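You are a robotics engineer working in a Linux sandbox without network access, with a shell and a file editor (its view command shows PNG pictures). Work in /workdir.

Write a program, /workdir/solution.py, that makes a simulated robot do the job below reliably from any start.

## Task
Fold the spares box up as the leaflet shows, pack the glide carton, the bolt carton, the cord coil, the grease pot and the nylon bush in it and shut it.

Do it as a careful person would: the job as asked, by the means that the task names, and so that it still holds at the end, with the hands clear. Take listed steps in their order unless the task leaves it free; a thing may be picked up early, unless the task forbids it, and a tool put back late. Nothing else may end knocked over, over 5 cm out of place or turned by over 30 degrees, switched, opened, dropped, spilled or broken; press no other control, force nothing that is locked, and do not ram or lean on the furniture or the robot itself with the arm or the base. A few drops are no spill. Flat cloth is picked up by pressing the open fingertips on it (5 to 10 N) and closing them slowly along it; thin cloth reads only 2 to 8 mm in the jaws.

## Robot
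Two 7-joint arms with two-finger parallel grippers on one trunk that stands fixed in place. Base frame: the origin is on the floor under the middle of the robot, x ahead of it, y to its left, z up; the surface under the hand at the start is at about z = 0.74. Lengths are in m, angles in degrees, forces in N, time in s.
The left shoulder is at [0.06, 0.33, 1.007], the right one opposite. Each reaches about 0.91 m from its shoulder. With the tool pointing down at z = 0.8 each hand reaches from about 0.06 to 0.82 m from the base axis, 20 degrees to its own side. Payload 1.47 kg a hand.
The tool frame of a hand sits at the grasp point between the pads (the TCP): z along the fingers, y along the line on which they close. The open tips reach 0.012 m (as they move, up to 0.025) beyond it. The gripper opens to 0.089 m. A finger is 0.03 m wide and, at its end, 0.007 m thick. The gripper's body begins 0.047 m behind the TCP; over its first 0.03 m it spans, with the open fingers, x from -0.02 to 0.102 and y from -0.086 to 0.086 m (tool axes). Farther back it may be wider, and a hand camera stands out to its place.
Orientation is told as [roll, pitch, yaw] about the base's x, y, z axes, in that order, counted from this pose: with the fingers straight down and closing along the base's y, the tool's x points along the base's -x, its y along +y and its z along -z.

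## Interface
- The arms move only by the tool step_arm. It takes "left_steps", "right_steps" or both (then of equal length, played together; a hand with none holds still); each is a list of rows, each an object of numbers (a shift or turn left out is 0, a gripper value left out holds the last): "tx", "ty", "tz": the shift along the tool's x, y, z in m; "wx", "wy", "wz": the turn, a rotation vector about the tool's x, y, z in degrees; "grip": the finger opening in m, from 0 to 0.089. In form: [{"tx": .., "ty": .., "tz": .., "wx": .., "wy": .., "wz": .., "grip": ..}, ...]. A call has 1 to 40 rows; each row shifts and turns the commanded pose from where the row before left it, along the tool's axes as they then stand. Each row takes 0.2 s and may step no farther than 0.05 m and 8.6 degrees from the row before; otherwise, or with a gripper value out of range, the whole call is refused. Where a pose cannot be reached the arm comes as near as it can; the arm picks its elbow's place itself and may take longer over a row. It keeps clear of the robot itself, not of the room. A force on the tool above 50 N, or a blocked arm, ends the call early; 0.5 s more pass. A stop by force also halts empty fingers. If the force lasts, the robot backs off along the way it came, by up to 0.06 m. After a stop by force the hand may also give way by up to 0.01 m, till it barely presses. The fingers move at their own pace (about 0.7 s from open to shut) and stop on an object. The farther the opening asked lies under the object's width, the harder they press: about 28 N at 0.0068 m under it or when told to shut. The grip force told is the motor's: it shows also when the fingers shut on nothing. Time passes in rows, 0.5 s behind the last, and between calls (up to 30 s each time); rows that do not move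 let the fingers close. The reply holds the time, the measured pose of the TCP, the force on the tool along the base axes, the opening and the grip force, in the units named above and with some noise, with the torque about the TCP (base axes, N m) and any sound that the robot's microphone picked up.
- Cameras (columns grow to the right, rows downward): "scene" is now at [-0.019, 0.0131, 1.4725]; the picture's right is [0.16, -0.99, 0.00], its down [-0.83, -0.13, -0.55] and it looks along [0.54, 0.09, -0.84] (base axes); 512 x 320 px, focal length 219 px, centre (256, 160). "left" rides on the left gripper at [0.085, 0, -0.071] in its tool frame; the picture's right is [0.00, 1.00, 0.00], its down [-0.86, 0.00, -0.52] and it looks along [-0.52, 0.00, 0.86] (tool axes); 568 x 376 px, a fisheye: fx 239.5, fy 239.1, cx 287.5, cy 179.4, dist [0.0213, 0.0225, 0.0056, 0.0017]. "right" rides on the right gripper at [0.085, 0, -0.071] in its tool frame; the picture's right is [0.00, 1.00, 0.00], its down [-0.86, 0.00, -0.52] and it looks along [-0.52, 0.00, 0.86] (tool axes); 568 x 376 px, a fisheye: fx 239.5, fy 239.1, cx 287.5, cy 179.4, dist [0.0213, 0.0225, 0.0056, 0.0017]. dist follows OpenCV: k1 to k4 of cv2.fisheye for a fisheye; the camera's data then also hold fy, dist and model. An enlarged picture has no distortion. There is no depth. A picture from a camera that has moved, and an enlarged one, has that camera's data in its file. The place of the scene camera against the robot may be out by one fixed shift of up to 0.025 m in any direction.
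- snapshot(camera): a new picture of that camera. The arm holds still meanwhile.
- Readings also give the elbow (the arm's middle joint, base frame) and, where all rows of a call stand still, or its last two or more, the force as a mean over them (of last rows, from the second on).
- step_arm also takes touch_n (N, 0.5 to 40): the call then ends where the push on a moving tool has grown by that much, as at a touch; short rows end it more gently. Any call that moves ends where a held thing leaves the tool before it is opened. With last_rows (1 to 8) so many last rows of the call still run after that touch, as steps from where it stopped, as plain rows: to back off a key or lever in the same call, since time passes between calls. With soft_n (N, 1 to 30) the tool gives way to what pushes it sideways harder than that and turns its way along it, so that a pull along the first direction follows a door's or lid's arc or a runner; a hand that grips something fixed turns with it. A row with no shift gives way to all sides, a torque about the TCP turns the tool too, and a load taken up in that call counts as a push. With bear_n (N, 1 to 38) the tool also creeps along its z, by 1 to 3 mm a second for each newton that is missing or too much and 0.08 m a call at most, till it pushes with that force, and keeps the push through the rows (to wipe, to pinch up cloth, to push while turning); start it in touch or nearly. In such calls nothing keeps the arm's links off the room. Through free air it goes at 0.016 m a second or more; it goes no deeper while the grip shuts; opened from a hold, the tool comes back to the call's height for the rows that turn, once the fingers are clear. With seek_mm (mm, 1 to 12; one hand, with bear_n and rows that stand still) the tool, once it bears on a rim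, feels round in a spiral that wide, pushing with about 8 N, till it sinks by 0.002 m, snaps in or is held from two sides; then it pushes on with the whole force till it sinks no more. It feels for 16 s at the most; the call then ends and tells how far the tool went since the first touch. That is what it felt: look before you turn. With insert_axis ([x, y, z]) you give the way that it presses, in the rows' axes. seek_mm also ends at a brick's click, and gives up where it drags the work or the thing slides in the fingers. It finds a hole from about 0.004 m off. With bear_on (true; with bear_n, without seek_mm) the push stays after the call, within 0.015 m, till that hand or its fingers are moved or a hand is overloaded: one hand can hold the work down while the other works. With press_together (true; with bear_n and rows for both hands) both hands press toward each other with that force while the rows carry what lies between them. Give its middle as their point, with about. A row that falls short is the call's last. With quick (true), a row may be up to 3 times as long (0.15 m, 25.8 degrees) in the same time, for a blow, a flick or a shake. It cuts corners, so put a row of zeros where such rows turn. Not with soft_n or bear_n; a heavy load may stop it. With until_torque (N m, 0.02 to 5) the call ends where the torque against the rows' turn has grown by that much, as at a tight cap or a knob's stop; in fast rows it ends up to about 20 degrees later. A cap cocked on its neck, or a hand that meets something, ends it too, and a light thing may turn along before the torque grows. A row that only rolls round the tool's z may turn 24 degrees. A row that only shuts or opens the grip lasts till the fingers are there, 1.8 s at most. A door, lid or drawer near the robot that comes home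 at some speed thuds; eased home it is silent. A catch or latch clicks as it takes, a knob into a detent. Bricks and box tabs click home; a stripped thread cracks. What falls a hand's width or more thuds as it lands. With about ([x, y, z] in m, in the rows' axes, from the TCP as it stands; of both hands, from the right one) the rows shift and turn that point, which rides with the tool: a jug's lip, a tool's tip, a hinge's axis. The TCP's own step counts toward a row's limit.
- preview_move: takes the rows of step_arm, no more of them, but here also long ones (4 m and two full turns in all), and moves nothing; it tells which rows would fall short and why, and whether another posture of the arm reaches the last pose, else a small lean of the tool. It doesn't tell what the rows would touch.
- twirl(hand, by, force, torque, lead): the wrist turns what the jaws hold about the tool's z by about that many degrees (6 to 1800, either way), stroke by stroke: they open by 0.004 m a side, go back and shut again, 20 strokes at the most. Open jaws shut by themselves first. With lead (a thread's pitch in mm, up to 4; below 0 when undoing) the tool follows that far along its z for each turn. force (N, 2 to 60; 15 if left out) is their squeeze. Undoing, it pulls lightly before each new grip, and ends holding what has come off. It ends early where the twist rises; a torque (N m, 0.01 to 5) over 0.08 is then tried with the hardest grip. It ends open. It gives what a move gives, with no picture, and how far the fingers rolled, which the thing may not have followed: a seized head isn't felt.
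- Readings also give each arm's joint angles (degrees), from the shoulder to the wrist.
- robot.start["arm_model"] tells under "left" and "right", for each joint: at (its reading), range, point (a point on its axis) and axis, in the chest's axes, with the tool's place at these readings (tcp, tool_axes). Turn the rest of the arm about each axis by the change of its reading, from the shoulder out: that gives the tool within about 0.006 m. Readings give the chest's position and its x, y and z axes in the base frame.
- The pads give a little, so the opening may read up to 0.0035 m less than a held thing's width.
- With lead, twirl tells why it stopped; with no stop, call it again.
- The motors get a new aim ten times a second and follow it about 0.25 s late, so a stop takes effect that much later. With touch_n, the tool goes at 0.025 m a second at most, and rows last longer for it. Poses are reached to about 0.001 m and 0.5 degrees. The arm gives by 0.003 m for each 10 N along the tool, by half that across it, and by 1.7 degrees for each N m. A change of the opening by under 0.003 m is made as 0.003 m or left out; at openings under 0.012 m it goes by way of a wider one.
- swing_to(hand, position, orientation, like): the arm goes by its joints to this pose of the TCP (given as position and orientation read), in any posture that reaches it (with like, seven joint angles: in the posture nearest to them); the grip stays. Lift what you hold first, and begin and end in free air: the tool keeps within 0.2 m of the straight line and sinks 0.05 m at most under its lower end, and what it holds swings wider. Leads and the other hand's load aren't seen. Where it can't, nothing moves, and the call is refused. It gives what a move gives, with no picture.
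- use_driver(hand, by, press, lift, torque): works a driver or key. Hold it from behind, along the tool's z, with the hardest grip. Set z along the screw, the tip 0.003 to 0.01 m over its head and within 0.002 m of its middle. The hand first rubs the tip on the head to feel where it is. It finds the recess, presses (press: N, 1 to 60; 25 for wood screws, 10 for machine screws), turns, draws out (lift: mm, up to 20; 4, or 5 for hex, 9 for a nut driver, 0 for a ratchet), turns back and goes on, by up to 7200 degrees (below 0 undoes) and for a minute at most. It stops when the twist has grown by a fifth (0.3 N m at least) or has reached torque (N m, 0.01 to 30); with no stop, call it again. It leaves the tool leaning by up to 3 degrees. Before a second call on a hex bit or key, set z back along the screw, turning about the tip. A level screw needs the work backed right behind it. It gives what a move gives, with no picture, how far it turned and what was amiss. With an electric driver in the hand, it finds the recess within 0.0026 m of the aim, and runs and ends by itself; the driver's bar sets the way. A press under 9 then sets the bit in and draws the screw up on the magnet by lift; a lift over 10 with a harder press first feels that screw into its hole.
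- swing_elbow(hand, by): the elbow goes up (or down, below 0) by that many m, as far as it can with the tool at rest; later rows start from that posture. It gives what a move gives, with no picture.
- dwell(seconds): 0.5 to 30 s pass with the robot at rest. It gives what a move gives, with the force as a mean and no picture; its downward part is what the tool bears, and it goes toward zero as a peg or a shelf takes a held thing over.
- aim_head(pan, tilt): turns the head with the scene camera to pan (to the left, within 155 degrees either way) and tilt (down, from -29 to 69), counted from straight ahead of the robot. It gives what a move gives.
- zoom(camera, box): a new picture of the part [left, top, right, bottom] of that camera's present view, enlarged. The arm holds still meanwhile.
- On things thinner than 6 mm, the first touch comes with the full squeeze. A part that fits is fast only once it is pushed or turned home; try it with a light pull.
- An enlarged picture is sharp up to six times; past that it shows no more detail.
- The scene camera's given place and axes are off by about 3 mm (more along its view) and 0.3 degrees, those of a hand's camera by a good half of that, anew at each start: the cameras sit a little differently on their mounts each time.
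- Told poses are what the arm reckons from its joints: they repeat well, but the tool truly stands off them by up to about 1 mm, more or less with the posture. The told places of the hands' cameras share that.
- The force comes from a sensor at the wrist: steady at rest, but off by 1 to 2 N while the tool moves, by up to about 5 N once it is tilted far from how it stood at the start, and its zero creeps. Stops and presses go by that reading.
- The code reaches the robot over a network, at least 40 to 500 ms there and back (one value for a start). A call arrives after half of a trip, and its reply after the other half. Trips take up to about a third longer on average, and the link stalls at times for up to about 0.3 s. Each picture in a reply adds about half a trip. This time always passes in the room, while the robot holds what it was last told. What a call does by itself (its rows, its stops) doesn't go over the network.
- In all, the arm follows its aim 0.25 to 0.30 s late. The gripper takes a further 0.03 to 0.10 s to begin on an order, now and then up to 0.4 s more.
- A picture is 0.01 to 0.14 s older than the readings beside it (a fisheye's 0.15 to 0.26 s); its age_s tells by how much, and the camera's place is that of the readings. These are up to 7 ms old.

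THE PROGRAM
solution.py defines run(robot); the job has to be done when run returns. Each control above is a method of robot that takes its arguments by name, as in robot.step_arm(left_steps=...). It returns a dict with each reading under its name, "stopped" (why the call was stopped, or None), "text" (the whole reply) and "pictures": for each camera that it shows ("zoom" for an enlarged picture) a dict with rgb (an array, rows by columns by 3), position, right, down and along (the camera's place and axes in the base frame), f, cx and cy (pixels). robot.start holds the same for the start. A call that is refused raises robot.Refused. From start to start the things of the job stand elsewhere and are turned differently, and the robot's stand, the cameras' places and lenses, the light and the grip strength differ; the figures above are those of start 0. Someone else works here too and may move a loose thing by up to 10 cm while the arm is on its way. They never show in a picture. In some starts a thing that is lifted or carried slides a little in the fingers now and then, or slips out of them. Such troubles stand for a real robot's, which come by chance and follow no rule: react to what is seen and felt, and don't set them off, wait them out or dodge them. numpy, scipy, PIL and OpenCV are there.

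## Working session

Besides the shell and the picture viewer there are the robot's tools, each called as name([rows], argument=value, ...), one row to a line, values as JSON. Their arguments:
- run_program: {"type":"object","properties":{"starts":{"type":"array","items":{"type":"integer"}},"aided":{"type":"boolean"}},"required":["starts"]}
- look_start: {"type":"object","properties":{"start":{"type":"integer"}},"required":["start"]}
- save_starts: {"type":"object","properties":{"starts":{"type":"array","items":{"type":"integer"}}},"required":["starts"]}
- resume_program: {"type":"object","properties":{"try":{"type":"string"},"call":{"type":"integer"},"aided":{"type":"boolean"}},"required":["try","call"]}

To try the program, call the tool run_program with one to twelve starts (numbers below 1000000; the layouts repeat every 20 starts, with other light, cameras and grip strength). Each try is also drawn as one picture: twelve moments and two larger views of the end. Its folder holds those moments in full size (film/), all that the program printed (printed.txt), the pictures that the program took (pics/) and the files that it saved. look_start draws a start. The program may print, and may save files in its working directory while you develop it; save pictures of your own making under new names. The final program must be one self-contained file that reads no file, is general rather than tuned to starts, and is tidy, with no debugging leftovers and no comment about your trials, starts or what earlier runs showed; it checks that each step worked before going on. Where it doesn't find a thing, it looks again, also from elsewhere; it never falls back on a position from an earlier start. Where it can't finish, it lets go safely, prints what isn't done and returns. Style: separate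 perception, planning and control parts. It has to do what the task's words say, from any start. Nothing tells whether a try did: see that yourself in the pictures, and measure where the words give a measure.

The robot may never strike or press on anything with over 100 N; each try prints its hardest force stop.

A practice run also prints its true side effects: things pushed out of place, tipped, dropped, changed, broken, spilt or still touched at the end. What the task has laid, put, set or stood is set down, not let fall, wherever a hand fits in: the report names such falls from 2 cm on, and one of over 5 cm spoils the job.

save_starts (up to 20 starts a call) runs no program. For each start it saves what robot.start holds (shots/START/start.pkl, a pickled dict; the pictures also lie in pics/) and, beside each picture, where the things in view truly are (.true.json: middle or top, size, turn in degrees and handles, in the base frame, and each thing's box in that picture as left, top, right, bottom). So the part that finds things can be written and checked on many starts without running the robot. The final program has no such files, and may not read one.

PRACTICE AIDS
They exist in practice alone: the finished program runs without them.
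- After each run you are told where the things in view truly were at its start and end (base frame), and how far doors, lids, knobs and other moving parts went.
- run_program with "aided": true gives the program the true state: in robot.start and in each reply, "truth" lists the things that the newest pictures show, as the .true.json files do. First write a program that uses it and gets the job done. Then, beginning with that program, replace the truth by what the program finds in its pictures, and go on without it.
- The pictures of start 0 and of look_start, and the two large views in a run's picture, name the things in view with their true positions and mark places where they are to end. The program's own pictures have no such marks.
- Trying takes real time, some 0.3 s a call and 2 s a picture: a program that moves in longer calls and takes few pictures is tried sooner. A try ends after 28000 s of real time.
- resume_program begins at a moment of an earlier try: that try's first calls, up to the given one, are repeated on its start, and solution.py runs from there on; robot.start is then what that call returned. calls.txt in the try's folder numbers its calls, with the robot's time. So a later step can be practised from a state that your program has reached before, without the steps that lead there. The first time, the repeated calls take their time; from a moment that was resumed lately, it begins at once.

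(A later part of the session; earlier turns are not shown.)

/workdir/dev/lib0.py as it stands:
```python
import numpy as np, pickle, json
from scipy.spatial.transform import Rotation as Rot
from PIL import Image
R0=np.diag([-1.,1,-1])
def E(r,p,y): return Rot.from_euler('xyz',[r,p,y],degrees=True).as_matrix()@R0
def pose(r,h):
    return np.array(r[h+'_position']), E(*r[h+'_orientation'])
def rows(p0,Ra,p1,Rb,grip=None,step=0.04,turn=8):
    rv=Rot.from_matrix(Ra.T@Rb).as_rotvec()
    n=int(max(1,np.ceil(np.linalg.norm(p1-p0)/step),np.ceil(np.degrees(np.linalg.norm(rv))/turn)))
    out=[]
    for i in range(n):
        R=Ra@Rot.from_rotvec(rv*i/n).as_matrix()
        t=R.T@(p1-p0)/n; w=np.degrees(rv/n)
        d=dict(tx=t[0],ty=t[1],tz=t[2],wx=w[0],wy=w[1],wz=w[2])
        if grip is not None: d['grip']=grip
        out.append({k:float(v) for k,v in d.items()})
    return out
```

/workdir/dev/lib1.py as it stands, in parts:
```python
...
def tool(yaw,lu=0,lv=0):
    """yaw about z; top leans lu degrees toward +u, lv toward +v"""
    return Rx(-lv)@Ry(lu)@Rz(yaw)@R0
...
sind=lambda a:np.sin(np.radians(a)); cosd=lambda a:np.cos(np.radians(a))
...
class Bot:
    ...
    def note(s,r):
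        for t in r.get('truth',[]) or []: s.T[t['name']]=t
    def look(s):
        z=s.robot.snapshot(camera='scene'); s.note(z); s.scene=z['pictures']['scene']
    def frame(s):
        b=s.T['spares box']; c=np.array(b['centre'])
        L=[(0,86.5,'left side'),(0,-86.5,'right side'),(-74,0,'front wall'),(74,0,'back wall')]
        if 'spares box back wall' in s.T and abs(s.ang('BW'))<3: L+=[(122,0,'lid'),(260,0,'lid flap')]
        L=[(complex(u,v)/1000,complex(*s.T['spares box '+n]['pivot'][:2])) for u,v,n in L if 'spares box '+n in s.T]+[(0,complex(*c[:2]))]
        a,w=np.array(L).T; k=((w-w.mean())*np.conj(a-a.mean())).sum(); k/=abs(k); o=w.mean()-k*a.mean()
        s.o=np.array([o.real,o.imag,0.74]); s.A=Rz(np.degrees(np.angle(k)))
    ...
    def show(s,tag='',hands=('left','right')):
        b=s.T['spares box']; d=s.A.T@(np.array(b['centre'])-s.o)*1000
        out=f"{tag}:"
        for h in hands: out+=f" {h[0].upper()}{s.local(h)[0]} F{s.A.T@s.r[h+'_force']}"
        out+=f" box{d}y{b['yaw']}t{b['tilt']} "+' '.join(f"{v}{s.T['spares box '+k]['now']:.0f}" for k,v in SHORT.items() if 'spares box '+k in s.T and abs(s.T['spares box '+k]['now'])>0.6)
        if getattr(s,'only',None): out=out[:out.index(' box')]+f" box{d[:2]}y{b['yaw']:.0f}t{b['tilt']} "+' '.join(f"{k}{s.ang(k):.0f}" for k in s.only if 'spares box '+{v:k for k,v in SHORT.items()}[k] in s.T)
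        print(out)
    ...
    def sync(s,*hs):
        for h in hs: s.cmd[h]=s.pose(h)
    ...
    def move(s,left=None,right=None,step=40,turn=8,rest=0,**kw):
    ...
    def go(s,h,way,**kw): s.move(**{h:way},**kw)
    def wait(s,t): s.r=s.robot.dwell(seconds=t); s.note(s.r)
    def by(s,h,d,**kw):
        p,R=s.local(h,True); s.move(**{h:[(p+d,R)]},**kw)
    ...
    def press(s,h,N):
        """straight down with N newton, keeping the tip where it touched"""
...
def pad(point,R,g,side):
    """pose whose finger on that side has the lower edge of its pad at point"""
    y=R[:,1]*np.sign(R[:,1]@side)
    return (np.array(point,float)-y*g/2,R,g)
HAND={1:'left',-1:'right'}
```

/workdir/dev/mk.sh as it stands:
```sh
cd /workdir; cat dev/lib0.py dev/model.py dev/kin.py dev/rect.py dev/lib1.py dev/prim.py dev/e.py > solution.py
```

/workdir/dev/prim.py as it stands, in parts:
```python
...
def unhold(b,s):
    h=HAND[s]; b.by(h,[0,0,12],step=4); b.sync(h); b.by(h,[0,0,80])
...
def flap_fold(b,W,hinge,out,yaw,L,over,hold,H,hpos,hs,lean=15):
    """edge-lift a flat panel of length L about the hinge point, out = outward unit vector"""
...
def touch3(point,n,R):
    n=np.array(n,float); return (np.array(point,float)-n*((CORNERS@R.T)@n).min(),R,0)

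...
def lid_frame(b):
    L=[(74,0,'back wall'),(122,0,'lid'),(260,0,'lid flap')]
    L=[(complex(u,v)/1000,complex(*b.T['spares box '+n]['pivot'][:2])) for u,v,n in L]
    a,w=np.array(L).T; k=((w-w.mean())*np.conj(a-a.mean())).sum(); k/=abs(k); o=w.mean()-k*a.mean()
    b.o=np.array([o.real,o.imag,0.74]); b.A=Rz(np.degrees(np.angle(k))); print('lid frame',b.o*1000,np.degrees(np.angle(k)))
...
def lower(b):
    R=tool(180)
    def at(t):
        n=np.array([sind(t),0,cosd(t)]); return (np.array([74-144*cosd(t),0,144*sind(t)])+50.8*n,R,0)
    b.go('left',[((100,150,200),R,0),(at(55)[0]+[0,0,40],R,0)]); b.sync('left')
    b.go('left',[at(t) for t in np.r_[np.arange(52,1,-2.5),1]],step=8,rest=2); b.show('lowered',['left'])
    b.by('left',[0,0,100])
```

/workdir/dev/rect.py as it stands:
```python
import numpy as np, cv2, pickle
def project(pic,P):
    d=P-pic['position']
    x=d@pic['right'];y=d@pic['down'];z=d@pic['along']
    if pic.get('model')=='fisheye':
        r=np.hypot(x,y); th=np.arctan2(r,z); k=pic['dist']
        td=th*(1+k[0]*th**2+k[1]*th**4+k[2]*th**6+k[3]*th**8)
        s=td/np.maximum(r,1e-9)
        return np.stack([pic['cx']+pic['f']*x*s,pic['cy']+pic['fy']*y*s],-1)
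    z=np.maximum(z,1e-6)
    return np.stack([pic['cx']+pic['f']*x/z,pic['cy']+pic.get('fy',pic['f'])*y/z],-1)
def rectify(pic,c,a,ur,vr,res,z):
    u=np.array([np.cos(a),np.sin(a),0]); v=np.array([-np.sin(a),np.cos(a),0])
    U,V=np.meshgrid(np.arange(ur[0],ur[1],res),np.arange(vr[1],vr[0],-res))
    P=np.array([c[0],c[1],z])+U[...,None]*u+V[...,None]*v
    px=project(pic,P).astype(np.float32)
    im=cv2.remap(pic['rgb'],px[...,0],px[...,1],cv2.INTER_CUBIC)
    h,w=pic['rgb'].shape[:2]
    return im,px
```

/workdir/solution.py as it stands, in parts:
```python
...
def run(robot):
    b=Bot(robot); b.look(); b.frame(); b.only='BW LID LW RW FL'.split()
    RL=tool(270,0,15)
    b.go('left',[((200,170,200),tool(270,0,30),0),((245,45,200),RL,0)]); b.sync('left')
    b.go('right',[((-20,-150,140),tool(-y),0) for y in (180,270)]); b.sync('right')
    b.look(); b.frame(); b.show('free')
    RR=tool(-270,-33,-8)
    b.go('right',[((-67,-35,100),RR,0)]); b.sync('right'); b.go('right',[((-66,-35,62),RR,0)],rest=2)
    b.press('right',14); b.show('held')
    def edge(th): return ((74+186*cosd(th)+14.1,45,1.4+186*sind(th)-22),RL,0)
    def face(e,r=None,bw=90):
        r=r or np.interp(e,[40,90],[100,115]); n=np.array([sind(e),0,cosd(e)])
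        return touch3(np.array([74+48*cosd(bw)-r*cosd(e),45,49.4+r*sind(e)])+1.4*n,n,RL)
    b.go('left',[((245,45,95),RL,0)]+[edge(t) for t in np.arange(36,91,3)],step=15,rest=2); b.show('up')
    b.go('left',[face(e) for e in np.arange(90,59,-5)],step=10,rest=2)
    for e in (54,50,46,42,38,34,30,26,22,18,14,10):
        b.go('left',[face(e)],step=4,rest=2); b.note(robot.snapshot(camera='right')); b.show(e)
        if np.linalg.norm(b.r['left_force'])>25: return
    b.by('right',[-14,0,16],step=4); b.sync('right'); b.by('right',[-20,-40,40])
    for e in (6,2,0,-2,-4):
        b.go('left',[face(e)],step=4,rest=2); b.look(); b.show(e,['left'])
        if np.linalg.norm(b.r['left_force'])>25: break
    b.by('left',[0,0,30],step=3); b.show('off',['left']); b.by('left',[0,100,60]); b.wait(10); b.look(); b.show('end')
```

```bash
cd /workdir; tail -9 runs/034_start12/calls.txt | tr '\n' ';'; cat >> dev/prim.py <<'EOF'
def shut_lid(b):
    RL=tool(270,0,15); robot=b.robot
    b.go('left',[((200,170,200),tool(270,0,30),0),((245,45,200),RL,0)]); b.sync('left')
    b.go('right',[((-20,-150,140),tool(-y),0) for y in (180,270)]); b.sync('right')
    b.look(); b.frame(); b.show('free')
    RR=tool(-270,-33,-8)
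    b.go('right',[((-67,-35,100),RR,0)]); b.sync('right'); b.go('right',[((-66,-35,62),RR,0)],rest=2)
    b.press('right',14); b.show('held')
    def edge(th): return ((74+186*cosd(th)+14.1,45,1.4+186*sind(th)-22),RL,0)
    def face(e,r=None,bw=90):
        r=r or np.interp(e,[40,90],[100,115]); n=np.array([sind(e),0,cosd(e)])
        return touch3(np.array([74+48*cosd(bw)-r*cosd(e),45,49.4+r*sind(e)])+1.4*n,n,RL)
    b.go('left',[((245,45,95),RL,0)]+[edge(t) for t in np.arange(36,91,3)],step=15,rest=2); b.show('up')
    b.go('left',[face(e) for e in np.arange(90,49,-5)],step=10,rest=2)
    for e in (46,42,38,34,30,26,22,18,14,10):
        b.go('left',[face(e)],step=4,rest=2); b.note(robot.snapshot(camera='right')); b.show(e)
        if np.linalg.norm(b.r['left_force'])>25: return
    b.by('right',[-14,0,16],step=4); b.sync('right'); b.by('right',[-20,-40,40])
    for e in (6,2,0,-2,-4):
        b.go('left',[face(e)],step=4,rest=2); b.look(); b.show(e,['left'])
        if np.linalg.norm(b.r['left_force'])>25: break
    b.by('left',[0,0,30],step=3); b.show('off',['left']); b.by('left',[0,100,60]); b.wait(10); b.look(); b.show('end')
EOF
cat > dev/e.py <<'EOF'
def run(robot):
    b=Bot(robot); b.note(robot.snapshot(camera='left')); b.look(); lid_frame(b); b.only='BW LID LW RW FL'.split()
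    r=32
    def c(s,t): return pad((195,s*(82+r*cosd(t)+1.4*sind(t)),1.4+r*sind(t)-1.4*cosd(t)),tool(180*s,0,s*np.interp(t,[90,134,150],[4,15,20])),22,s*V)
    up=lambda s:pad((195,s*93,100),tool(180*s,0,4*s),22,s*V)
    b.move(left=[((195,130,150),tool(180),22)],right=[((195,-130,150),tool(-180),22)]); b.sync('left','right')
    b.move(**{HAND[s]:[up(s),pad((195,s*93,32),tool(180*s,0,4*s),22,s*V)] for s in (1,-1)})
    b.move(**{HAND[s]:[c(s,t) for t in np.arange(85,161,5)] for s in (1,-1)},step=5,rest=2); b.note(robot.snapshot(camera='left')); b.show('over')
    b.wait(10)
    b.move(**{HAND[s]:[c(s,t) for t in np.arange(150,79,-10)]+[up(s)] for s in (1,-1)}); b.show('rest')
    b.go('right',[((100,-200,150),tool(-180))])
    lower(b); b.go('left',[((0,200,200),tool(180))]); b.look(); b.frame(); b.show('end')
    shut_lid(b)
EOF
sh dev/mk.sh
```

```text
264 676.8 s step_arm;265 679.3 s step_arm;266 680.9 s step_arm;267 681.2 s snapshot;268 685.5 s step_arm;269 692.2 s step_arm;270 693.6 s step_arm;271 696.4 s step_arm;272 696.7 s snapshot;
```

resume_program(try="034_start12", call=267, aided=true)

```text
start 12: the program crashed; ended at 682 s after 2 calls; force stops 1, the hardest at 73 N; side effects: none; picture: runs/036_start12/film.png
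truly, at the start (base frame, m): spares box middle [0.454, 0.195, 0.741], turned -91.0 degrees; glide carton middle [0.504, -0.051, 0.759], turned -92.0 degrees; spares box inside top [0.455, 0.195, 0.743], turned -91.0 degrees; bolt carton middle [0.501, -0.144, 0.759], turned -92.0 degrees; cord coil middle [0.588, -0.099, 0.758], turned -92.0 degrees; grease pot middle [0.419, -0.048, 0.759], turned -92.0 degrees; nylon bush middle [0.416, -0.138, 0.759], turned -92.0 degrees; spares board middle [0.503, -0.096, 0.744], turned -92.0 degrees; spares box front wall middle [0.355, 0.197, 0.741], turned to -0.0 degrees (shut 90.0, open 0.0); spares box wall top middle [0.328, 0.197, 0.741], turned to -0.0 degrees (shut 90.0, open 0.0); spares box right side middle [0.452, 0.085, 0.741], turned to 0.0 degrees (shut 90.0, open 0.0); spares box left side middle [0.455, 0.306, 0.741], turned to 0.0 degrees (shut 90.0, open 0.0); spares box inner wall middle [0.301, 0.197, 0.741], turned to -0.0 degrees (shut 90.0, open 0.0); spares box right front ear middle [0.352, 0.086, 0.741], turned to -0.0 degrees (shut 90.0, open 0.0); spares box back wall middle [0.552, 0.194, 0.741], turned to -0.0 degrees (shut 90.0, open 0.0); spares box left front ear middle [0.355, 0.307, 0.741], turned to -0.0 degrees (shut 90.0, open 0.0)
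truly, at the end (base frame, m): spares box middle [0.436, 0.181, 0.787], turned -90.0 degrees; glide carton middle [0.504, -0.051, 0.759], turned -92.0 degrees; spares box inside top [0.438, 0.181, 0.787], turned -90.0 degrees; bolt carton middle [0.501, -0.144, 0.759], turned -92.0 degrees; cord coil middle [0.588, -0.099, 0.758], turned -92.0 degrees; grease pot middle [0.419, -0.048, 0.759], turned -92.0 degrees; nylon bush middle [0.416, -0.138, 0.759], turned -92.0 degrees; spares box right side middle [0.451, 0.095, 0.806], turned to 91.2 degrees (shut 90.0, open 0.0); spares board middle [0.503, -0.096, 0.744], turned -92.0 degrees; spares box right back ear middle [0.504, 0.122, 0.763], turned to 94.8 degrees (shut 90.0, open 0.0); spares box left lid wing middle [0.614, 0.264, 0.76], turned to 88.1 degrees (shut 90.0, open 0.0); spares box right lid wing middle [0.614, 0.098, 0.76], turned to 87.4 degrees (shut 90.0, open 0.0); spares box lid flap middle [0.678, 0.181, 0.761], turned to 96.2 degrees (shut 90.0, open 0.0); spares box wall top middle [0.409, 0.181, 0.869], turned to 89.7 degrees (shut 90.0, open 0.0); spares box lid middle [0.611, 0.181, 0.742], turned to 0.0 degrees (shut 90.0, open 0.0); spares box left back ear middle [0.504, 0.241, 0.764], turned to 95.1 degrees (shut 90.0, open 0.0)
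truly, parts that move: spares box front wall turns from 90 (shut) to 0 (open) degrees: -0 at the start, -0 to 89.4 on the way, 89.4 at the end; spares box wall top turns from 90 (shut) to 0 (open) degrees: -0 at the start, -0 to 89.9 on the way, 89.7 at the end; spares box right side turns from 90 (shut) to 0 (open) degrees: 0 at the start, 0 to 91.6 on the way, 91.2 at the end; spares box left side turns from 90 (shut) to 0 (open) degrees: 0 at the start, 0 to 89.2 on the way, 89.2 at the end; spares box inner wall turns from 90 (shut) to 0 (open) degrees: -0 at the start, -0 to 89.3 on the way, 89.3 at the end; spares box right front ear turns from 90 (shut) to 0 (open) degrees: -0 at the start, -0 to 89.6 on the way, 89.6 at the end; spares box back wall turns from 90 (shut) to 0 (open) degrees: -0 at the start, -1.1 to 90.7 on the way, 38 at the end; spares box left front ear turns from 90 (shut) to 0 (open) degrees: -0 at the start, -0 to -0 on the way, -0 at the end
Traceback (most recent call last):
  File "solution.py", line 424, in run
    b=Bot(robot); b.note(robot.snapshot(camera='left')); b.look(); lid_frame(b); b.only='BW LID LW RW FL'.split()
                                                                   ~~~~~~~~~^^^
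  File "solution.py", line 384, in lid_frame
    L=[(complex(u,v)/1000,complex(*b.T['spares box '+n]['pivot'][:2])) for u,v,n in L]
                                   ~~~^^^^^^^^^^^^^^^^^
KeyError: 'spares box back wall'
```

```bash
cd /workdir; python3 - <<'EOF'
s=open('dev/prim.py').read()
s=s.replace("for u,v,n in L]\n    a,w","for u,v,n in L if 'spares box '+n in b.T]\n    a,w")
open('dev/prim.py','w').write(s)
EOF
sh dev/mk.sh
```

```text
(no output)
```

resume_program(try="034_start12", call=267, aided=true)

```text
start 12: the program ran to its end; ended at 805 s after 62 calls; force stops 0; side effects: none; picture: runs/037_start12/film.png
truly, at the start (base frame, m): spares box middle [0.454, 0.195, 0.741], turned -91.0 degrees; glide carton middle [0.504, -0.051, 0.759], turned -92.0 degrees; spares box inside top [0.455, 0.195, 0.743], turned -91.0 degrees; bolt carton middle [0.501, -0.144, 0.759], turned -92.0 degrees; cord coil middle [0.588, -0.099, 0.758], turned -92.0 degrees; grease pot middle [0.419, -0.048, 0.759], turned -92.0 degrees; nylon bush middle [0.416, -0.138, 0.759], turned -92.0 degrees; spares board middle [0.503, -0.096, 0.744], turned -92.0 degrees; spares box front wall middle [0.355, 0.197, 0.741], turned to -0.0 degrees (shut 90.0, open 0.0); spares box wall top middle [0.328, 0.197, 0.741], turned to -0.0 degrees (shut 90.0, open 0.0); spares box right side middle [0.452, 0.085, 0.741], turned to 0.0 degrees (shut 90.0, open 0.0); spares box left side middle [0.455, 0.306, 0.741], turned to 0.0 degrees (shut 90.0, open 0.0); spares box inner wall middle [0.301, 0.197, 0.741], turned to -0.0 degrees (shut 90.0, open 0.0); spares box right front ear middle [0.352, 0.086, 0.741], turned to -0.0 degrees (shut 90.0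, open 0.0); spares box back wall middle [0.552, 0.194, 0.741], turned to -0.0 degrees (shut 90.0, open 0.0); spares box left front ear middle [0.355, 0.307, 0.741], turned to -0.0 degrees (shut 90.0, open 0.0)
truly, at the end (base frame, m): spares box middle [0.416, 0.182, 0.741], turned -90.0 degrees; glide carton middle [0.504, -0.051, 0.759], turned -92.0 degrees; spares box inside top [0.418, 0.182, 0.743], turned -90.0 degrees; bolt carton middle [0.501, -0.144, 0.759], turned -92.0 degrees; cord coil middle [0.588, -0.099, 0.758], turned -92.0 degrees; grease pot middle [0.419, -0.048, 0.759], turned -92.0 degrees; nylon bush middle [0.416, -0.138, 0.759], turned -92.0 degrees; spares box wall top middle [0.345, 0.181, 0.79], turned to 89.8 degrees (shut 90.0, open 0.0); spares box front wall middle [0.342, 0.181, 0.766], turned to 89.4 degrees (shut 90.0, open 0.0); spares box left lid wing middle [0.485, 0.263, 0.844], turned to 94.4 degrees (shut 90.0, open 0.0); spares box right side middle [0.416, 0.096, 0.766], turned to 91.0 degrees (shut 90.0, open 0.0); spares box left side middle [0.416, 0.268, 0.766], turned to 89.7 degrees (shut 90.0, open 0.0); spares box lid flap middle [0.469, 0.182, 0.906], turned to 96.1 degrees (shut 90.0, open 0.0); spares box right lid wing middle [0.486, 0.101, 0.844], turned to 93.8 degrees (shut 90.0, open 0.0); spares box left back ear middle [0.487, 0.242, 0.766], turned to 89.3 degrees (shut 90.0, open 0.0); spares box lid middle [0.504, 0.182, 0.846], turned to 53.7 degrees (shut 90.0, open 0.0)
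truly, parts that move: spares box front wall turns from 90 (shut) to 0 (open) degrees: -0 at the start, -0 to 90.2 on the way, 89.4 at the end; spares box wall top turns from 90 (shut) to 0 (open) degrees: -0 at the start, -0 to 89.8 on the way, 89.8 at the end; spares box right side turns from 90 (shut) to 0 (open) degrees: 0 at the start, 0 to 91.2 on the way, 91 at the end; spares box left side turns from 90 (shut) to 0 (open) degrees: 0 at the start, 0 to 89.7 on the way, 89.7 at the end; spares box inner wall turns from 90 (shut) to 0 (open) degrees: -0 at the start, -0 to 89.4 on the way, 89.4 at the end; spares box right front ear turns from 90 (shut) to 0 (open) degrees: -0 at the start, -0 to -0 on the way, -0 at the end; spares box back wall turns from 90 (shut) to 0 (open) degrees: -0 at the start, -0 to 90.7 on the way, 86.5 at the end; spares box left front ear turns from 90 (shut) to 0 (open) degrees: -0 at the start, -0 to -0 on the way, -0 at the end
.5 -0.2] box[-1.  0.]y-90t0 BW41 LID-0 LW95 RW94 FL96
end: L[  3.6 199.2 199.5] F[ 0.3 -0.6 -0.2] R[  99.6 -201.7  149.2] F[0.6 0.1 0.1] box[ 0.2 -0.4]y-90t0 BW41 LID0 LW94 RW94 FL96
free: L[246.3  43.2 198.9] F[ 0.1 -0.4 -0.3] R[ -19.8 -149.7  139.2] F[ 0.2 -0.1  0.5] box[ 0.2 -0.4]y-90t0 BW41 LID0 LW94 RW94 FL96
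held: L[246.2  43.1 199. ] F[-0.  -0.5 -0.3] R[-65.7 -33.4  53.6] F[-1.  -1.6 14.4] box[0.2 0.6]y-90t0 BW41 LID0 LW94 RW94 FL96
up: L[ 87.6  45.  165. ] F[ 0.5 -0.5 -0.5] R[-65.5 -33.2  53.6] F[-0.9 -1.5 13.7] box[0.2 0.6]y-90t0 BW41 LID5 LW94 RW94 FL97
46: L[  8.7  44.7 128.3] F[ 0.8 -1.   0.2] R[-65.5 -33.1  53.6] F[-0.5 -1.2 13.8] box[0.2 0.6]y-90t0 BW41 LID42 LW94 RW94 FL97
42: L[  4.3  44.4 122.5] F[ 0.5 -0.4  0.9] R[-65.5 -33.   53.6] F[-0.4 -0.9 13.6] box[0.2 0.6]y-90t0 BW41 LID46 LW94 RW94 FL97
38: L[ -0.6  44.5 117.2] F[ 1.2 -0.6  0.3] R[-65.6 -33.   53.6] F[-0.6 -1.2 13.8] box[0.2 0.6]y-90t0 BW41 LID50 LW94 RW94 FL97
34: L[ -4.9  44.3 111.4] F[ 1.2 -0.3  0.3] R[-65.6 -33.   53.7] F[-0.8 -1.1 13.6] box[0.2 0.6]y-90t0 BW41 LID54 LW94 RW94 FL96
30: L[ -9.4  45.1 106.1] F[ 1.1 -0.2  0.3] R[-65.7 -32.9  53.7] F[-0.6 -0.7 14. ] box[0.2 0.6]y-90t0 BW41 LID58 LW94 RW94 FL96
26: L[-12.8  45.  100.1] F[1.9 0.2 2.3] R[-65.8 -32.9  53.6] F[-0.8 -1.  13.6] box[0.2 0.6]y-90t0 BW41 LID62 LW94 RW94 FL96
22: L[-13.1  44.9  98.1] F[2.5 1.4 9.1] R[-66.1 -32.8  53.5] F[-0.6 -1.  13.6] box[0.2 0.6]y-90t0 BW41 LID65 LW94 RW94 FL105
18: L[-19.3  44.6  86.7] F[ 0.3 -0.9  1.3] R[-66.  -32.8  53.7] F[-1.  -1.1 14. ] box[0.2 0.6]y-90t0 BW41 LID70 LW94 RW94 FL107
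14: L[-21.3  45.2  80.4] F[2.2 0.2 1.5] R[-66.  -32.7  53.6] F[-1.1 -1.1 13.8] box[0.2 0.6]y-90t0 BW41 LID74 LW94 RW94 FL110
10: L[-22.8  45.1  74. ] F[2.7 0.7 4.8] R[-66.  -32.8  53.6] F[-1.  -1.2 13.7] box[0.2 0.6]y-90t0 BW41 LID78 LW94 RW94 FL118
6: L[-25.6  44.7  65.4] F[ 0.6 -0.5  0. ] box[-2.8 -0.4]y-90t0 BW91 LID83 LW94 RW94 FL96
2: L[-25.5  45.5  58.3] F[ 0.7 -0.5  0.3] box[-2.8 -0.4]y-90t0 BW91 LID87 LW94 RW94 FL96
0: L[-26.7  45.4  54.6] F[ 0.5 -0.3  0.4] box[-2.8 -0.4]y-90t0 BW91 LID89 LW94 RW94 FL96
-2: L[-26.5  45.   51.3] F[ 0.7 -1.   1.2] box[-2.8 -0.4]y-90t0 BW91 LID91 LW94 RW94 FL96
-4: L[-26.3  45.2  49.1] F[-0.1 -0.8  3.2] box[-2.8 -0.4]y-90t0 BW91 LID92 LW94 RW94 FL96
off: L[-26.8  44.7  77.5] F[ 0.3 -0.7  0. ] box[-2.8 -0.4]y-90t0 BW86 LID81 LW94 RW94 FL96
end: L[-27.1 144.4 136.8] F[ 0.3 -0.6 -0.3] R[-100.7  -74.2  102.8] F[0.2 0.4 1. ] box[-2.8  0.6]y-90t0 BW86 LID54 LW94 RW94 FL96
```

```bash
cd /workdir; tail -8 runs/037_start12/calls.txt | tr '\n' ';'; cat > dev/e.py <<'EOF'
def run(robot):
    b=Bot(robot); b.look(); b.frame(); b.only='BW LID LW RW FL LBE'.split(); b.g['left']=0; b.g['right']=0
    RL=tool(270,0,15)
    b.by('left',[-28,-20,2],step=5)
    for k in range(7):
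        b.by('left',[0,0,-2.5],rest=3); b.show(k,['left'])
        if b.r['left_force'][2]>28: break
    b.wait(30); b.wait(30); b.look()
    b.by('left',[0,0,40],step=3); b.show('off',['left']); b.by('left',[0,100,60]); b.wait(10); b.look(); b.show('end')
EOF
sh dev/mk.sh
```

```text
322 786.7 s step_arm;323 787.0 s snapshot;324 788.6 s step_arm;325 788.8 s snapshot;326 792.0 s step_arm;327 793.4 s step_arm;328 804.2 s dwell;329 804.5 s snapshot;
```

resume_program(try="037_start12", call=325, aided=true)

```text
start 12: the program ran to its end; ended at 878 s after 14 calls; force stops 0; side effects: none; picture: runs/038_start12/film.png
truly, at the start (base frame, m): spares box middle [0.454, 0.195, 0.741], turned -91.0 degrees; glide carton middle [0.504, -0.051, 0.759], turned -92.0 degrees; spares box inside top [0.455, 0.195, 0.743], turned -91.0 degrees; bolt carton middle [0.501, -0.144, 0.759], turned -92.0 degrees; cord coil middle [0.588, -0.099, 0.758], turned -92.0 degrees; grease pot middle [0.419, -0.048, 0.759], turned -92.0 degrees; nylon bush middle [0.416, -0.138, 0.759], turned -92.0 degrees; spares board middle [0.503, -0.096, 0.744], turned -92.0 degrees; spares box front wall middle [0.355, 0.197, 0.741], turned to -0.0 degrees (shut 90.0, open 0.0); spares box wall top middle [0.328, 0.197, 0.741], turned to -0.0 degrees (shut 90.0, open 0.0); spares box right side middle [0.452, 0.085, 0.741], turned to 0.0 degrees (shut 90.0, open 0.0); spares box left side middle [0.455, 0.306, 0.741], turned to 0.0 degrees (shut 90.0, open 0.0); spares box inner wall middle [0.301, 0.197, 0.741], turned to -0.0 degrees (shut 90.0, open 0.0); spares box right front ear middle [0.352, 0.086, 0.741], turned to -0.0 degrees (shut 90.0, open 0.0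); spares box back wall middle [0.552, 0.194, 0.741], turned to -0.0 degrees (shut 90.0, open 0.0); spares box left front ear middle [0.355, 0.307, 0.741], turned to -0.0 degrees (shut 90.0, open 0.0)
truly, at the end (base frame, m): spares box middle [0.407, 0.172, 0.741], turned -88.0 degrees; glide carton middle [0.504, -0.051, 0.759], turned -92.0 degrees; spares box inside top [0.408, 0.172, 0.743], turned -88.0 degrees; bolt carton middle [0.501, -0.144, 0.759], turned -92.0 degrees; cord coil middle [0.588, -0.099, 0.758], turned -92.0 degrees; grease pot middle [0.419, -0.048, 0.759], turned -92.0 degrees; nylon bush middle [0.416, -0.138, 0.759], turned -92.0 degrees; spares box wall top middle [0.336, 0.169, 0.79], turned to 89.8 degrees (shut 90.0, open 0.0); spares box front wall middle [0.332, 0.169, 0.766], turned to 89.4 degrees (shut 90.0, open 0.0); spares box inner wall middle [0.339, 0.169, 0.766], turned to 89.4 degrees (shut 90.0, open 0.0); spares box left lid wing middle [0.468, 0.255, 0.842], turned to 94.1 degrees (shut 90.0, open 0.0); spares box right side middle [0.41, 0.086, 0.766], turned to 90.8 degrees (shut 90.0, open 0.0); spares box left side middle [0.403, 0.258, 0.766], turned to 89.8 degrees (shut 90.0, open 0.0); spares box lid flap middle [0.449, 0.173, 0.902], turned to 96.2 degrees (shut 90.0, open 0.0); spares box right lid wing middle [0.473, 0.093, 0.842], turned to 91.9 degrees (shut 90.0, open 0.0); spares box left back ear middle [0.476, 0.234, 0.766], turned to 88.7 degrees (shut 90.0, open 0.0)
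truly, parts that move: spares box front wall turns from 90 (shut) to 0 (open) degrees: -0 at the start, -0 to 90.2 on the way, 89.4 at the end; spares box wall top turns from 90 (shut) to 0 (open) degrees: -0 at the start, -0 to 89.8 on the way, 89.8 at the end; spares box right side turns from 90 (shut) to 0 (open) degrees: 0 at the start, 0 to 91.2 on the way, 90.8 at the end; spares box left side turns from 90 (shut) to 0 (open) degrees: 0 at the start, 0 to 89.8 on the way, 89.8 at the end; spares box inner wall turns from 90 (shut) to 0 (open) degrees: -0 at the start, -0 to 89.4 on the way, 89.4 at the end; spares box right front ear turns from 90 (shut) to 0 (open) degrees: -0 at the start, -0 to -0 on the way, -0 at the end; spares box back wall turns from 90 (shut) to 0 (open) degrees: -0 at the start, -0 to 90.7 on the way, 88.1 at the end; spares box left front ear turns from 90 (shut) to 0 (open) degrees: -0 at the start, -0 to -0 on the way, -0 at the end
0: L[-51.3  25.4  48.2] F[ 0.2 -0.6  2.4] box[-10.1  -8.3]y-88t0 BW90 LID92 LW94 FL96 LBE95
1: L[-51.   25.3  47.9] F[-1.4  1.  10.1] box[-10.1  -8.3]y-88t0 BW90 LID93 LW94 FL96 LBE94
2: L[-49.3  25.3  47.8] F[-1.7  1.7 15.5] box[-10.1  -8.3]y-88t0 BW88 LID95 LW94 FL94 LBE92
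3: L[-49.   25.3  47.7] F[-2.9  3.  21.1] box[-10.1  -9.3]y-88t0 BW88 LID95 LW94 FL94 LBE92
4: L[-48.8  25.2  47.5] F[-6.3  4.3 30.3] box[-10.1  -9.3]y-88t0 BW88 LID95 LW94 FL94 LBE91
off: L[-51.6  25.4  77.1] F[0.4 0.2 0.4] box[-9.1 -9.3]y-88t0 BW88 LID82 LW94 RW92 FL96 LBE89
end: L[-52.2 125.7 137.1] F[ 0.3 -0.1 -0.5] R[-97.5 -74.7 102.9] F[0.5 0.2 0.8] box[-9.1 -9.3]y-88t0 BW88 LID82 LW94 RW92 FL96 LBE89
```

```bash
cd /workdir
grep -n snapshot runs/034_start12/calls.txt | tail -9 | tr '\n' ';'
python3 - <<'EOF'
s=open('dev/prim.py').read()
s=s[:s.index('def shut_lid')]
s+='''def shut_lid(b):
    RL=tool(270,0,15); robot=b.robot; vl=30; vr=-10
    b.go('left',[((200,170,220),tool(270,0,30),0),((255,vl,220),RL,0)]); b.sync('left')
    b.go('right',[((-20,-150,140),tool(-y),0) for y in (180,270)]); b.sync('right')
    b.look(); b.frame(); b.show('free')
    RR=tool(-270,-33,-8)
    b.go('right',[((-70,-35,100),RR,0)]); b.sync('right'); b.go('right',[((-68,-35,62),RR,0)],rest=2)
    b.press('right',14); b.show('held')
    def edge(th): return ((74+186*cosd(th)+14.1,vl,1.4+186*sind(th)-22),RL,0)
    def face(e,r):
        n=np.array([sind(e),0,cosd(e)])
        return touch3(np.array([74-r*cosd(e),vl,49.4+r*sind(e)])-1.6*n,n,RL)
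    def flap(e,phi,f):
        m=np.array([sind(e-phi),0,cosd(e-phi)])
        return touch3(np.array([74-138*cosd(e)-f*cosd(e-phi),vr,49.4+138*sind(e)+f*sind(e-phi)])+1.4*m,m,RR)
    def see(t): b.note(robot.snapshot(camera='right')); b.show(t)
    b.go('left',[((255,vl,95),RL,0)]+[edge(t) for t in np.arange(36,91,3)],step=15,rest=2)
    b.go('left',[face(e,np.interp(e,[50,90],[105,115])) for e in np.arange(90,49,-5)],step=10,rest=2); see(50)
    b.go('left',[face(e,np.interp(e,[38,48],[55,105])) for e in np.arange(48,37,-2)],step=5,rest=2); see(38)
    b.by('right',[-6,0,8],step=3); b.sync('right'); b.by('right',[-30,0,10]); b.go('right',[((-110,vr,135),RR,0)])
    b.go('left',[face(e,55) for e in (34,30,26)],step=3,rest=2); see(26)
    b.go('right',[flap(26,25,26)],step=20)
    for hi in (60,85,106):
        b.go('right',[flap(26,p,26) for p in np.linspace(hi-25,hi,5)],step=4,rest=2); see(f'phi{hi}')
    for e in (22,18,14):
        b.move(left=[face(e,55)]*4,right=[flap(e,np.interp(e,[14,22],[102,106]),np.interp(e,[14,26],[22,26]))],step=3,rest=2); see(f'e{e}')
    b.by('right',[-20,0,6],step=5); see('away')
    for e in (9,4,0,-3):
        b.go('left',[face(e,55)],step=2,rest=2); see(e)
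        if np.linalg.norm(b.r['left_force'])>25: break
    b.by('left',[0,0,30],step=3); see('off'); b.by('left',[0,100,60]); b.by('right',[-10,-60,60]); b.wait(30); b.look(); see('end')
'''
open('dev/prim.py','w').write(s)
EOF
cat > dev/e.py <<'EOF'
def run(robot):
    b=Bot(robot); b.note(robot.snapshot(camera='left')); b.look(); lid_frame(b); b.only='BW LID LW RW FL'.split()
    def peek(): b.go('left',[((220,60,200),tool(270))]); b.note(robot.snapshot(camera='left')); lid_frame(b)
    flap_fold(b,'left',(260,22,0),U,270,40,105,5,'right',(185,-35),-1)
    unhold(b,-1); b.go('right',[((150,-200,140),tool(-180))]); peek()
    b.go('left',[((205,130,150),tool(180))])
    b.go('right',[((150,-200,140),tool(-270))])
    flap_fold(b,'left',(200,82,0),V,180,40.5,161,10,'right',(195,-30,0,15,270),-1,20)
    unhold(b,-1); b.go('right',[((150,-200,140),tool(-270)),((150,-200,140),tool(-180))]); peek()
    flap_fold(b,'right',(200,-82,0),-V,-180,40.5,161,10,'left',(195,30,0,15,270),1,20)
    unhold(b,1); b.go('right',[((100,-200,150),tool(-180))]); peek(); b.show('folded')
    lower(b); b.go('left',[((0,200,200),tool(180))]); b.look(); b.frame()
    shut_lid(b)
EOF
sh dev/mk.sh
```

```text
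148:148 390.3 s snapshot;150:150 392.9 s snapshot;152:152 394.7 s snapshot;173:173 457.9 s snapshot;179:179 470.6 s snapshot;206:206 538.3 s snapshot;240:240 616.3 s snapshot;267:267 681.2 s snapshot;272:272 696.7 s snapshot;
```

resume_program(try="034_start12", call=179, aided=true)

```text
start 12: the program ran to its end; ended at 816 s after 149 calls; force stops 0; side effects: none; picture: runs/039_start12/film.png
truly, at the start (base frame, m): spares box middle [0.454, 0.195, 0.741], turned -91.0 degrees; glide carton middle [0.504, -0.051, 0.759], turned -92.0 degrees; spares box inside top [0.455, 0.195, 0.743], turned -91.0 degrees; bolt carton middle [0.501, -0.144, 0.759], turned -92.0 degrees; cord coil middle [0.588, -0.099, 0.758], turned -92.0 degrees; grease pot middle [0.419, -0.048, 0.759], turned -92.0 degrees; nylon bush middle [0.416, -0.138, 0.759], turned -92.0 degrees; spares board middle [0.503, -0.096, 0.744], turned -92.0 degrees; spares box front wall middle [0.355, 0.197, 0.741], turned to -0.0 degrees (shut 90.0, open 0.0); spares box wall top middle [0.328, 0.197, 0.741], turned to -0.0 degrees (shut 90.0, open 0.0); spares box right side middle [0.452, 0.085, 0.741], turned to 0.0 degrees (shut 90.0, open 0.0); spares box left side middle [0.455, 0.306, 0.741], turned to 0.0 degrees (shut 90.0, open 0.0); spares box inner wall middle [0.301, 0.197, 0.741], turned to -0.0 degrees (shut 90.0, open 0.0); spares box right front ear middle [0.352, 0.086, 0.741], turned to -0.0 degrees (shut 90.0, open 0.0); spares box back wall middle [0.552, 0.194, 0.741], turned to -0.0 degrees (shut 90.0, open 0.0); spares box left front ear middle [0.355, 0.307, 0.741], turned to -0.0 degrees (shut 90.0, open 0.0)
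truly, at the end (base frame, m): spares box middle [0.43, 0.182, 0.741], turned -85.0 degrees; glide carton middle [0.504, -0.051, 0.759], turned -92.0 degrees; spares box inside top [0.432, 0.182, 0.743], turned -85.0 degrees; bolt carton middle [0.501, -0.144, 0.759], turned -92.0 degrees; cord coil middle [0.588, -0.099, 0.758], turned -92.0 degrees; grease pot middle [0.419, -0.048, 0.759], turned -92.0 degrees; nylon bush middle [0.416, -0.138, 0.759], turned -92.0 degrees; spares box left lid wing middle [0.495, 0.269, 0.845], turned to 94.8 degrees (shut 90.0, open 0.0); spares box wall top middle [0.359, 0.176, 0.79], turned to 89.8 degrees (shut 90.0, open 0.0); spares box lid flap middle [0.494, 0.188, 0.928], turned to 31.7 degrees (shut 90.0, open 0.0); spares box left side middle [0.422, 0.269, 0.766], turned to 89.2 degrees (shut 90.0, open 0.0); spares box front wall middle [0.356, 0.175, 0.766], turned to 89.4 degrees (shut 90.0, open 0.0); spares box inner wall middle [0.363, 0.176, 0.766], turned to 89.4 degrees (shut 90.0, open 0.0); spares box lid middle [0.521, 0.19, 0.846], turned to 51.9 degrees (shut 90.0, open 0.0); spares box left back ear middle [0.495, 0.248, 0.766], turned to 88.8 degrees (shut 90.0, open 0.0); spares box right side middle [0.438, 0.096, 0.766], turned to 91.0 degrees (shut 90.0, open 0.0)
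truly, parts that move: spares box front wall turns from 90 (shut) to 0 (open) degrees: -0 at the start, -0 to 89.9 on the way, 89.4 at the end; spares box wall top turns from 90 (shut) to 0 (open) degrees: -0 at the start, -0 to 89.9 on the way, 89.8 at the end; spares box right side turns from 90 (shut) to 0 (open) degrees: 0 at the start, 0 to 91.6 on the way, 91 at the end; spares box left side turns from 90 (shut) to 0 (open) degrees: 0 at the start, 0 to 89.2 on the way, 89.2 at the end; spares box inner wall turns from 90 (shut) to 0 (open) degrees: -0 at the start, -0 to 89.4 on the way, 89.4 at the end; spares box right front ear turns from 90 (shut) to 0 (open) degrees: -0 at the start, -0 to 89.6 on the way, 89.6 at the end; spares box back wall turns from 90 (shut) to 0 (open) degrees: -0 at the start, -1.1 to 90.7 on the way, 86.9 at the end; spares box left front ear turns from 90 (shut) to 0 (open) degrees: -0 at the start, -0 to -0 on the way, -0 at the end
511
folded: L[219.6  58.9 200. ] F[ 0.1 -0.3 -0.4] R[  98.8 -201.   150.6] F[0.5 0.1 0.3] box[16.   0.4]y-90t38 BW38 LID-0 LW96 RW93 FL58
lowered: L[-69.9  -1.4  54.5] F[ 0.4 -0.5 -0.3] box[-1.   0.5]y-90t0 BW38 LID-0 LW96 RW93 FL58
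free: L[255.2  31.9 218.7] F[ 0.2 -0.6 -0.2] R[ -18.8 -149.9  140.1] F[0.5 0.4 0.3] box[0.  0.4]y-90t0 BW40 LID0 LW96 RW93 FL58
held: L[255.1  31.7 218.9] F[ 0.2 -0.5 -0.4] R[-66.6 -34.8  53.6] F[-0.8 -2.1 14.9] box[0.  0.4]y-90t0 BW40 LID0 LW96 RW93 FL58
50: L[ 11.1  28.6 134. ] F[ 0.7 -0.3  0.4] R[-67.  -34.5  53.6] F[ 0.6 -0.  14.3] box[0.  0.4]y-90t0 BW40 LID40 LW96 RW93 FL59
38: L[37.2 28.4 93.4] F[ 1.6 -1.3  9.4] R[-67.2 -34.4  53.6] F[-0.1  0.3 14.1] box[0.  0.4]y-90t0 BW40 LID60 LW96 RW93 FL33
26: L[26.6 28.1 77.9] F[ 0.6 -0.1  1.3] R[-109.4   -9.5  136.1] F[-0.2  0.3  1. ] box[-3.  -0.6]y-89t0 BW91 LID64 LW95 RW93 FL44
phi60: L[26.7 28.2 77.8] F[ 0.5 -0.1  0.1] R[-73.1  -9.7  98.9] F[-0.6  0.3  1.8] box[-3.  -0.6]y-89t0 BW90 LID64 LW95 RW93 FL58
phi85: L[26.8 28.1 77.9] F[ 0.4 -0.4  0.3] R[-67.7  -9.5  91.1] F[-0.7  0.8  1.4] box[5.  0.4]y-87t0 BW90 LID68 LW95 RW93 FL59
phi106: L[26.6 28.1 77.7] F[ 0.1 -0.3  0. ] R[-60.7  -9.8  86.4] F[-0.2  0.2  1.2] box[11.   0.3]y-85t0 BW89 LID71 LW95 RW93 FL59
e22: L[24.6 27.8 73.7] F[ 0.2 -0.3  0. ] R[-62.4 -10.   78.2] F[-0.4 -0.1  1.3] box[12.   1.3]y-85t0 BW90 LID73 LW95 RW93 FL57
e18: L[22.9 28.5 70.3] F[-0.  -0.1  0.9] R[-65.6 -10.3  69.5] F[-0.1  0.6  0.6] box[11.   1.3]y-85t0 BW90 LID76 LW95 RW93 FL56
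e14: L[21.9 28.2 66.7] F[ 0.3 -0.9  0.8] R[-67.6 -10.   61.6] F[0.1 0.3 1. ] box[11.   1.3]y-85t0 BW91 LID79 LW95 RW93 FL56
away: L[22.  28.2 66.7] F[ 0.4 -1.   0.9] R[-87.8 -10.   67.5] F[-0.1  0.4  0.8] box[11.   1.3]y-85t0 BW91 LID79 LW95 RW93 FL56
9: L[20.4 28.1 62.3] F[ 1.3 -0.2  1.7] R[-87.7  -9.9  67.4] F[0.2 0.4 0.7] box[11.   1.3]y-85t0 BW91 LID83 LW95 RW93 FL53
4: L[20.2 28.2 59.2] F[ 0.4 -0.2  6.9] R[-87.8 -10.   67.6] F[0.1 0.5 0.8] box[11.   1.3]y-85t0 BW91 LID86 LW95 RW93 FL36
0: L[21.5 28.2 57.7] F[ 0.2  0.4 12.7] R[-87.8 -10.   67.6] F[0.  0.6 0.9] box[11.   1.3]y-85t0 BW89 LID88 LW95 RW93 FL20
-3: L[22.3 28.4 56.2] F[ 0.2 -1.1 14.1] R[-87.8 -10.   67.6] F[0.  0.3 0.9] box[11.   1.3]y-85t0 BW88 LID91 LW95 RW93 FL2
off: L[19.4 28.2 79.6] F[ 0.3 -0.5 -0.2] R[-87.7  -9.9  67.6] F[0.  0.3 1.3] box[10.   1.3]y-85t0 BW87 LID81 LW95 RW93 FL29
end: L[ 18.7 128.  138.8] F[ 0.2 -0.3 -0.5] R[-97.3 -69.  128.1] F[0.  0.4 0.8] box[11.   1.3]y-85t0 BW87 LID52 LW95 RW93 FL32
```

```bash
cd /workdir; grep -n snapshot runs/039_start12/calls.txt | tail -21 | head -8 | tr '\n' ';'
python3 - <<'EOF'
s=open('dev/prim.py').read()
s=s[:s.index('def shut_lid')]
s+='''def shut_lid(b):
    RL=tool(180,0,22); robot=b.robot; vl=8; vr=0
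    b.go('left',[((200,170,220),RL,0),((260,vl,220),RL,0)]); b.sync('left')
    b.go('right',[((-20,-150,140),tool(-y),0) for y in (90,0)]); b.sync('right')
    b.look(); b.frame(); b.show('free')
    RH=tool(0,-28,-15); RR=tool(0,0,-20)
    b.go('right',[((-74,-20,100),RH,0)]); b.sync('right'); b.go('right',[((-74,-20,62),RH,0)],rest=2)
    b.press('right',14); b.show('held')
    def edge(th): return ((74+186*cosd(th)+17,vl,1.4+186*sind(th)-22),RL,0)
    def face(e,r):
        n=np.array([sind(e),0,cosd(e)])
        return touch3(np.array([74-r*cosd(e),vl,49.4+r*sind(e)])+0.4*n,n,RL)
    def guide(u,z): return ((u-15.5,vr,z+2.2),RR,0)
    def see(t): b.note(robot.snapshot(camera='right')); b.show(t)
    b.go('left',[((260,vl,95),RL,0)]+[edge(t) for t in np.arange(36,91,3)],step=15,rest=2)
    b.go('left',[face(e,np.interp(e,[45,90],[95,115])) for e in np.arange(90,44,-5)],step=10,rest=2); see(45)
    b.by('right',[-3,0,8],step=3); b.sync('right'); b.by('right',[-35,0,4]); b.go('right',[((-135,vr,66),RR,0)])
    b.go('left',[face(e,np.interp(e,[25,45],[55,95])) for e in np.arange(43,24,-2)],step=5,rest=2); see(25)
    b.go('right',[guide(-90,66)],step=10)
    for u,z in ((-82,60),(-74,55),(-66,53.5),(-60,54)):
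        b.go('right',[guide(u,z)],step=3,rest=2); see(f'u{u}')
    for e in (20,15,11):
        b.go('left',[face(e,55)],step=2,rest=2); see(f'e{e}')
    b.by('right',[-25,0,2],step=5); see('away')
    for e in (6,2,-2,-6):
        b.go('left',[face(e,55)],step=2,rest=2); see(e)
        if np.linalg.norm(b.r['left_force'])>25: break
    b.by('left',[0,0,30],step=3); see('off'); b.by('left',[0,100,60]); b.by('right',[-10,-60,60]); b.wait(30); b.look(); see('end')
'''
open('dev/prim.py','w').write(s)
EOF
cat > dev/e.py <<'EOF'
def run(robot):
    b=Bot(robot); b.look(); b.frame(); b.only='BW LID LW RW FL'.split()
    shut_lid(b)
EOF
sh dev/mk.sh
```

```text
242:242 614.2 s snapshot;272:272 685.4 s snapshot;277:277 700.9 s snapshot;280:280 711.0 s snapshot;291:291 736.9 s snapshot;293:293 741.7 s snapshot;298:298 748.8 s snapshot;301:301 752.8 s snapshot;
```

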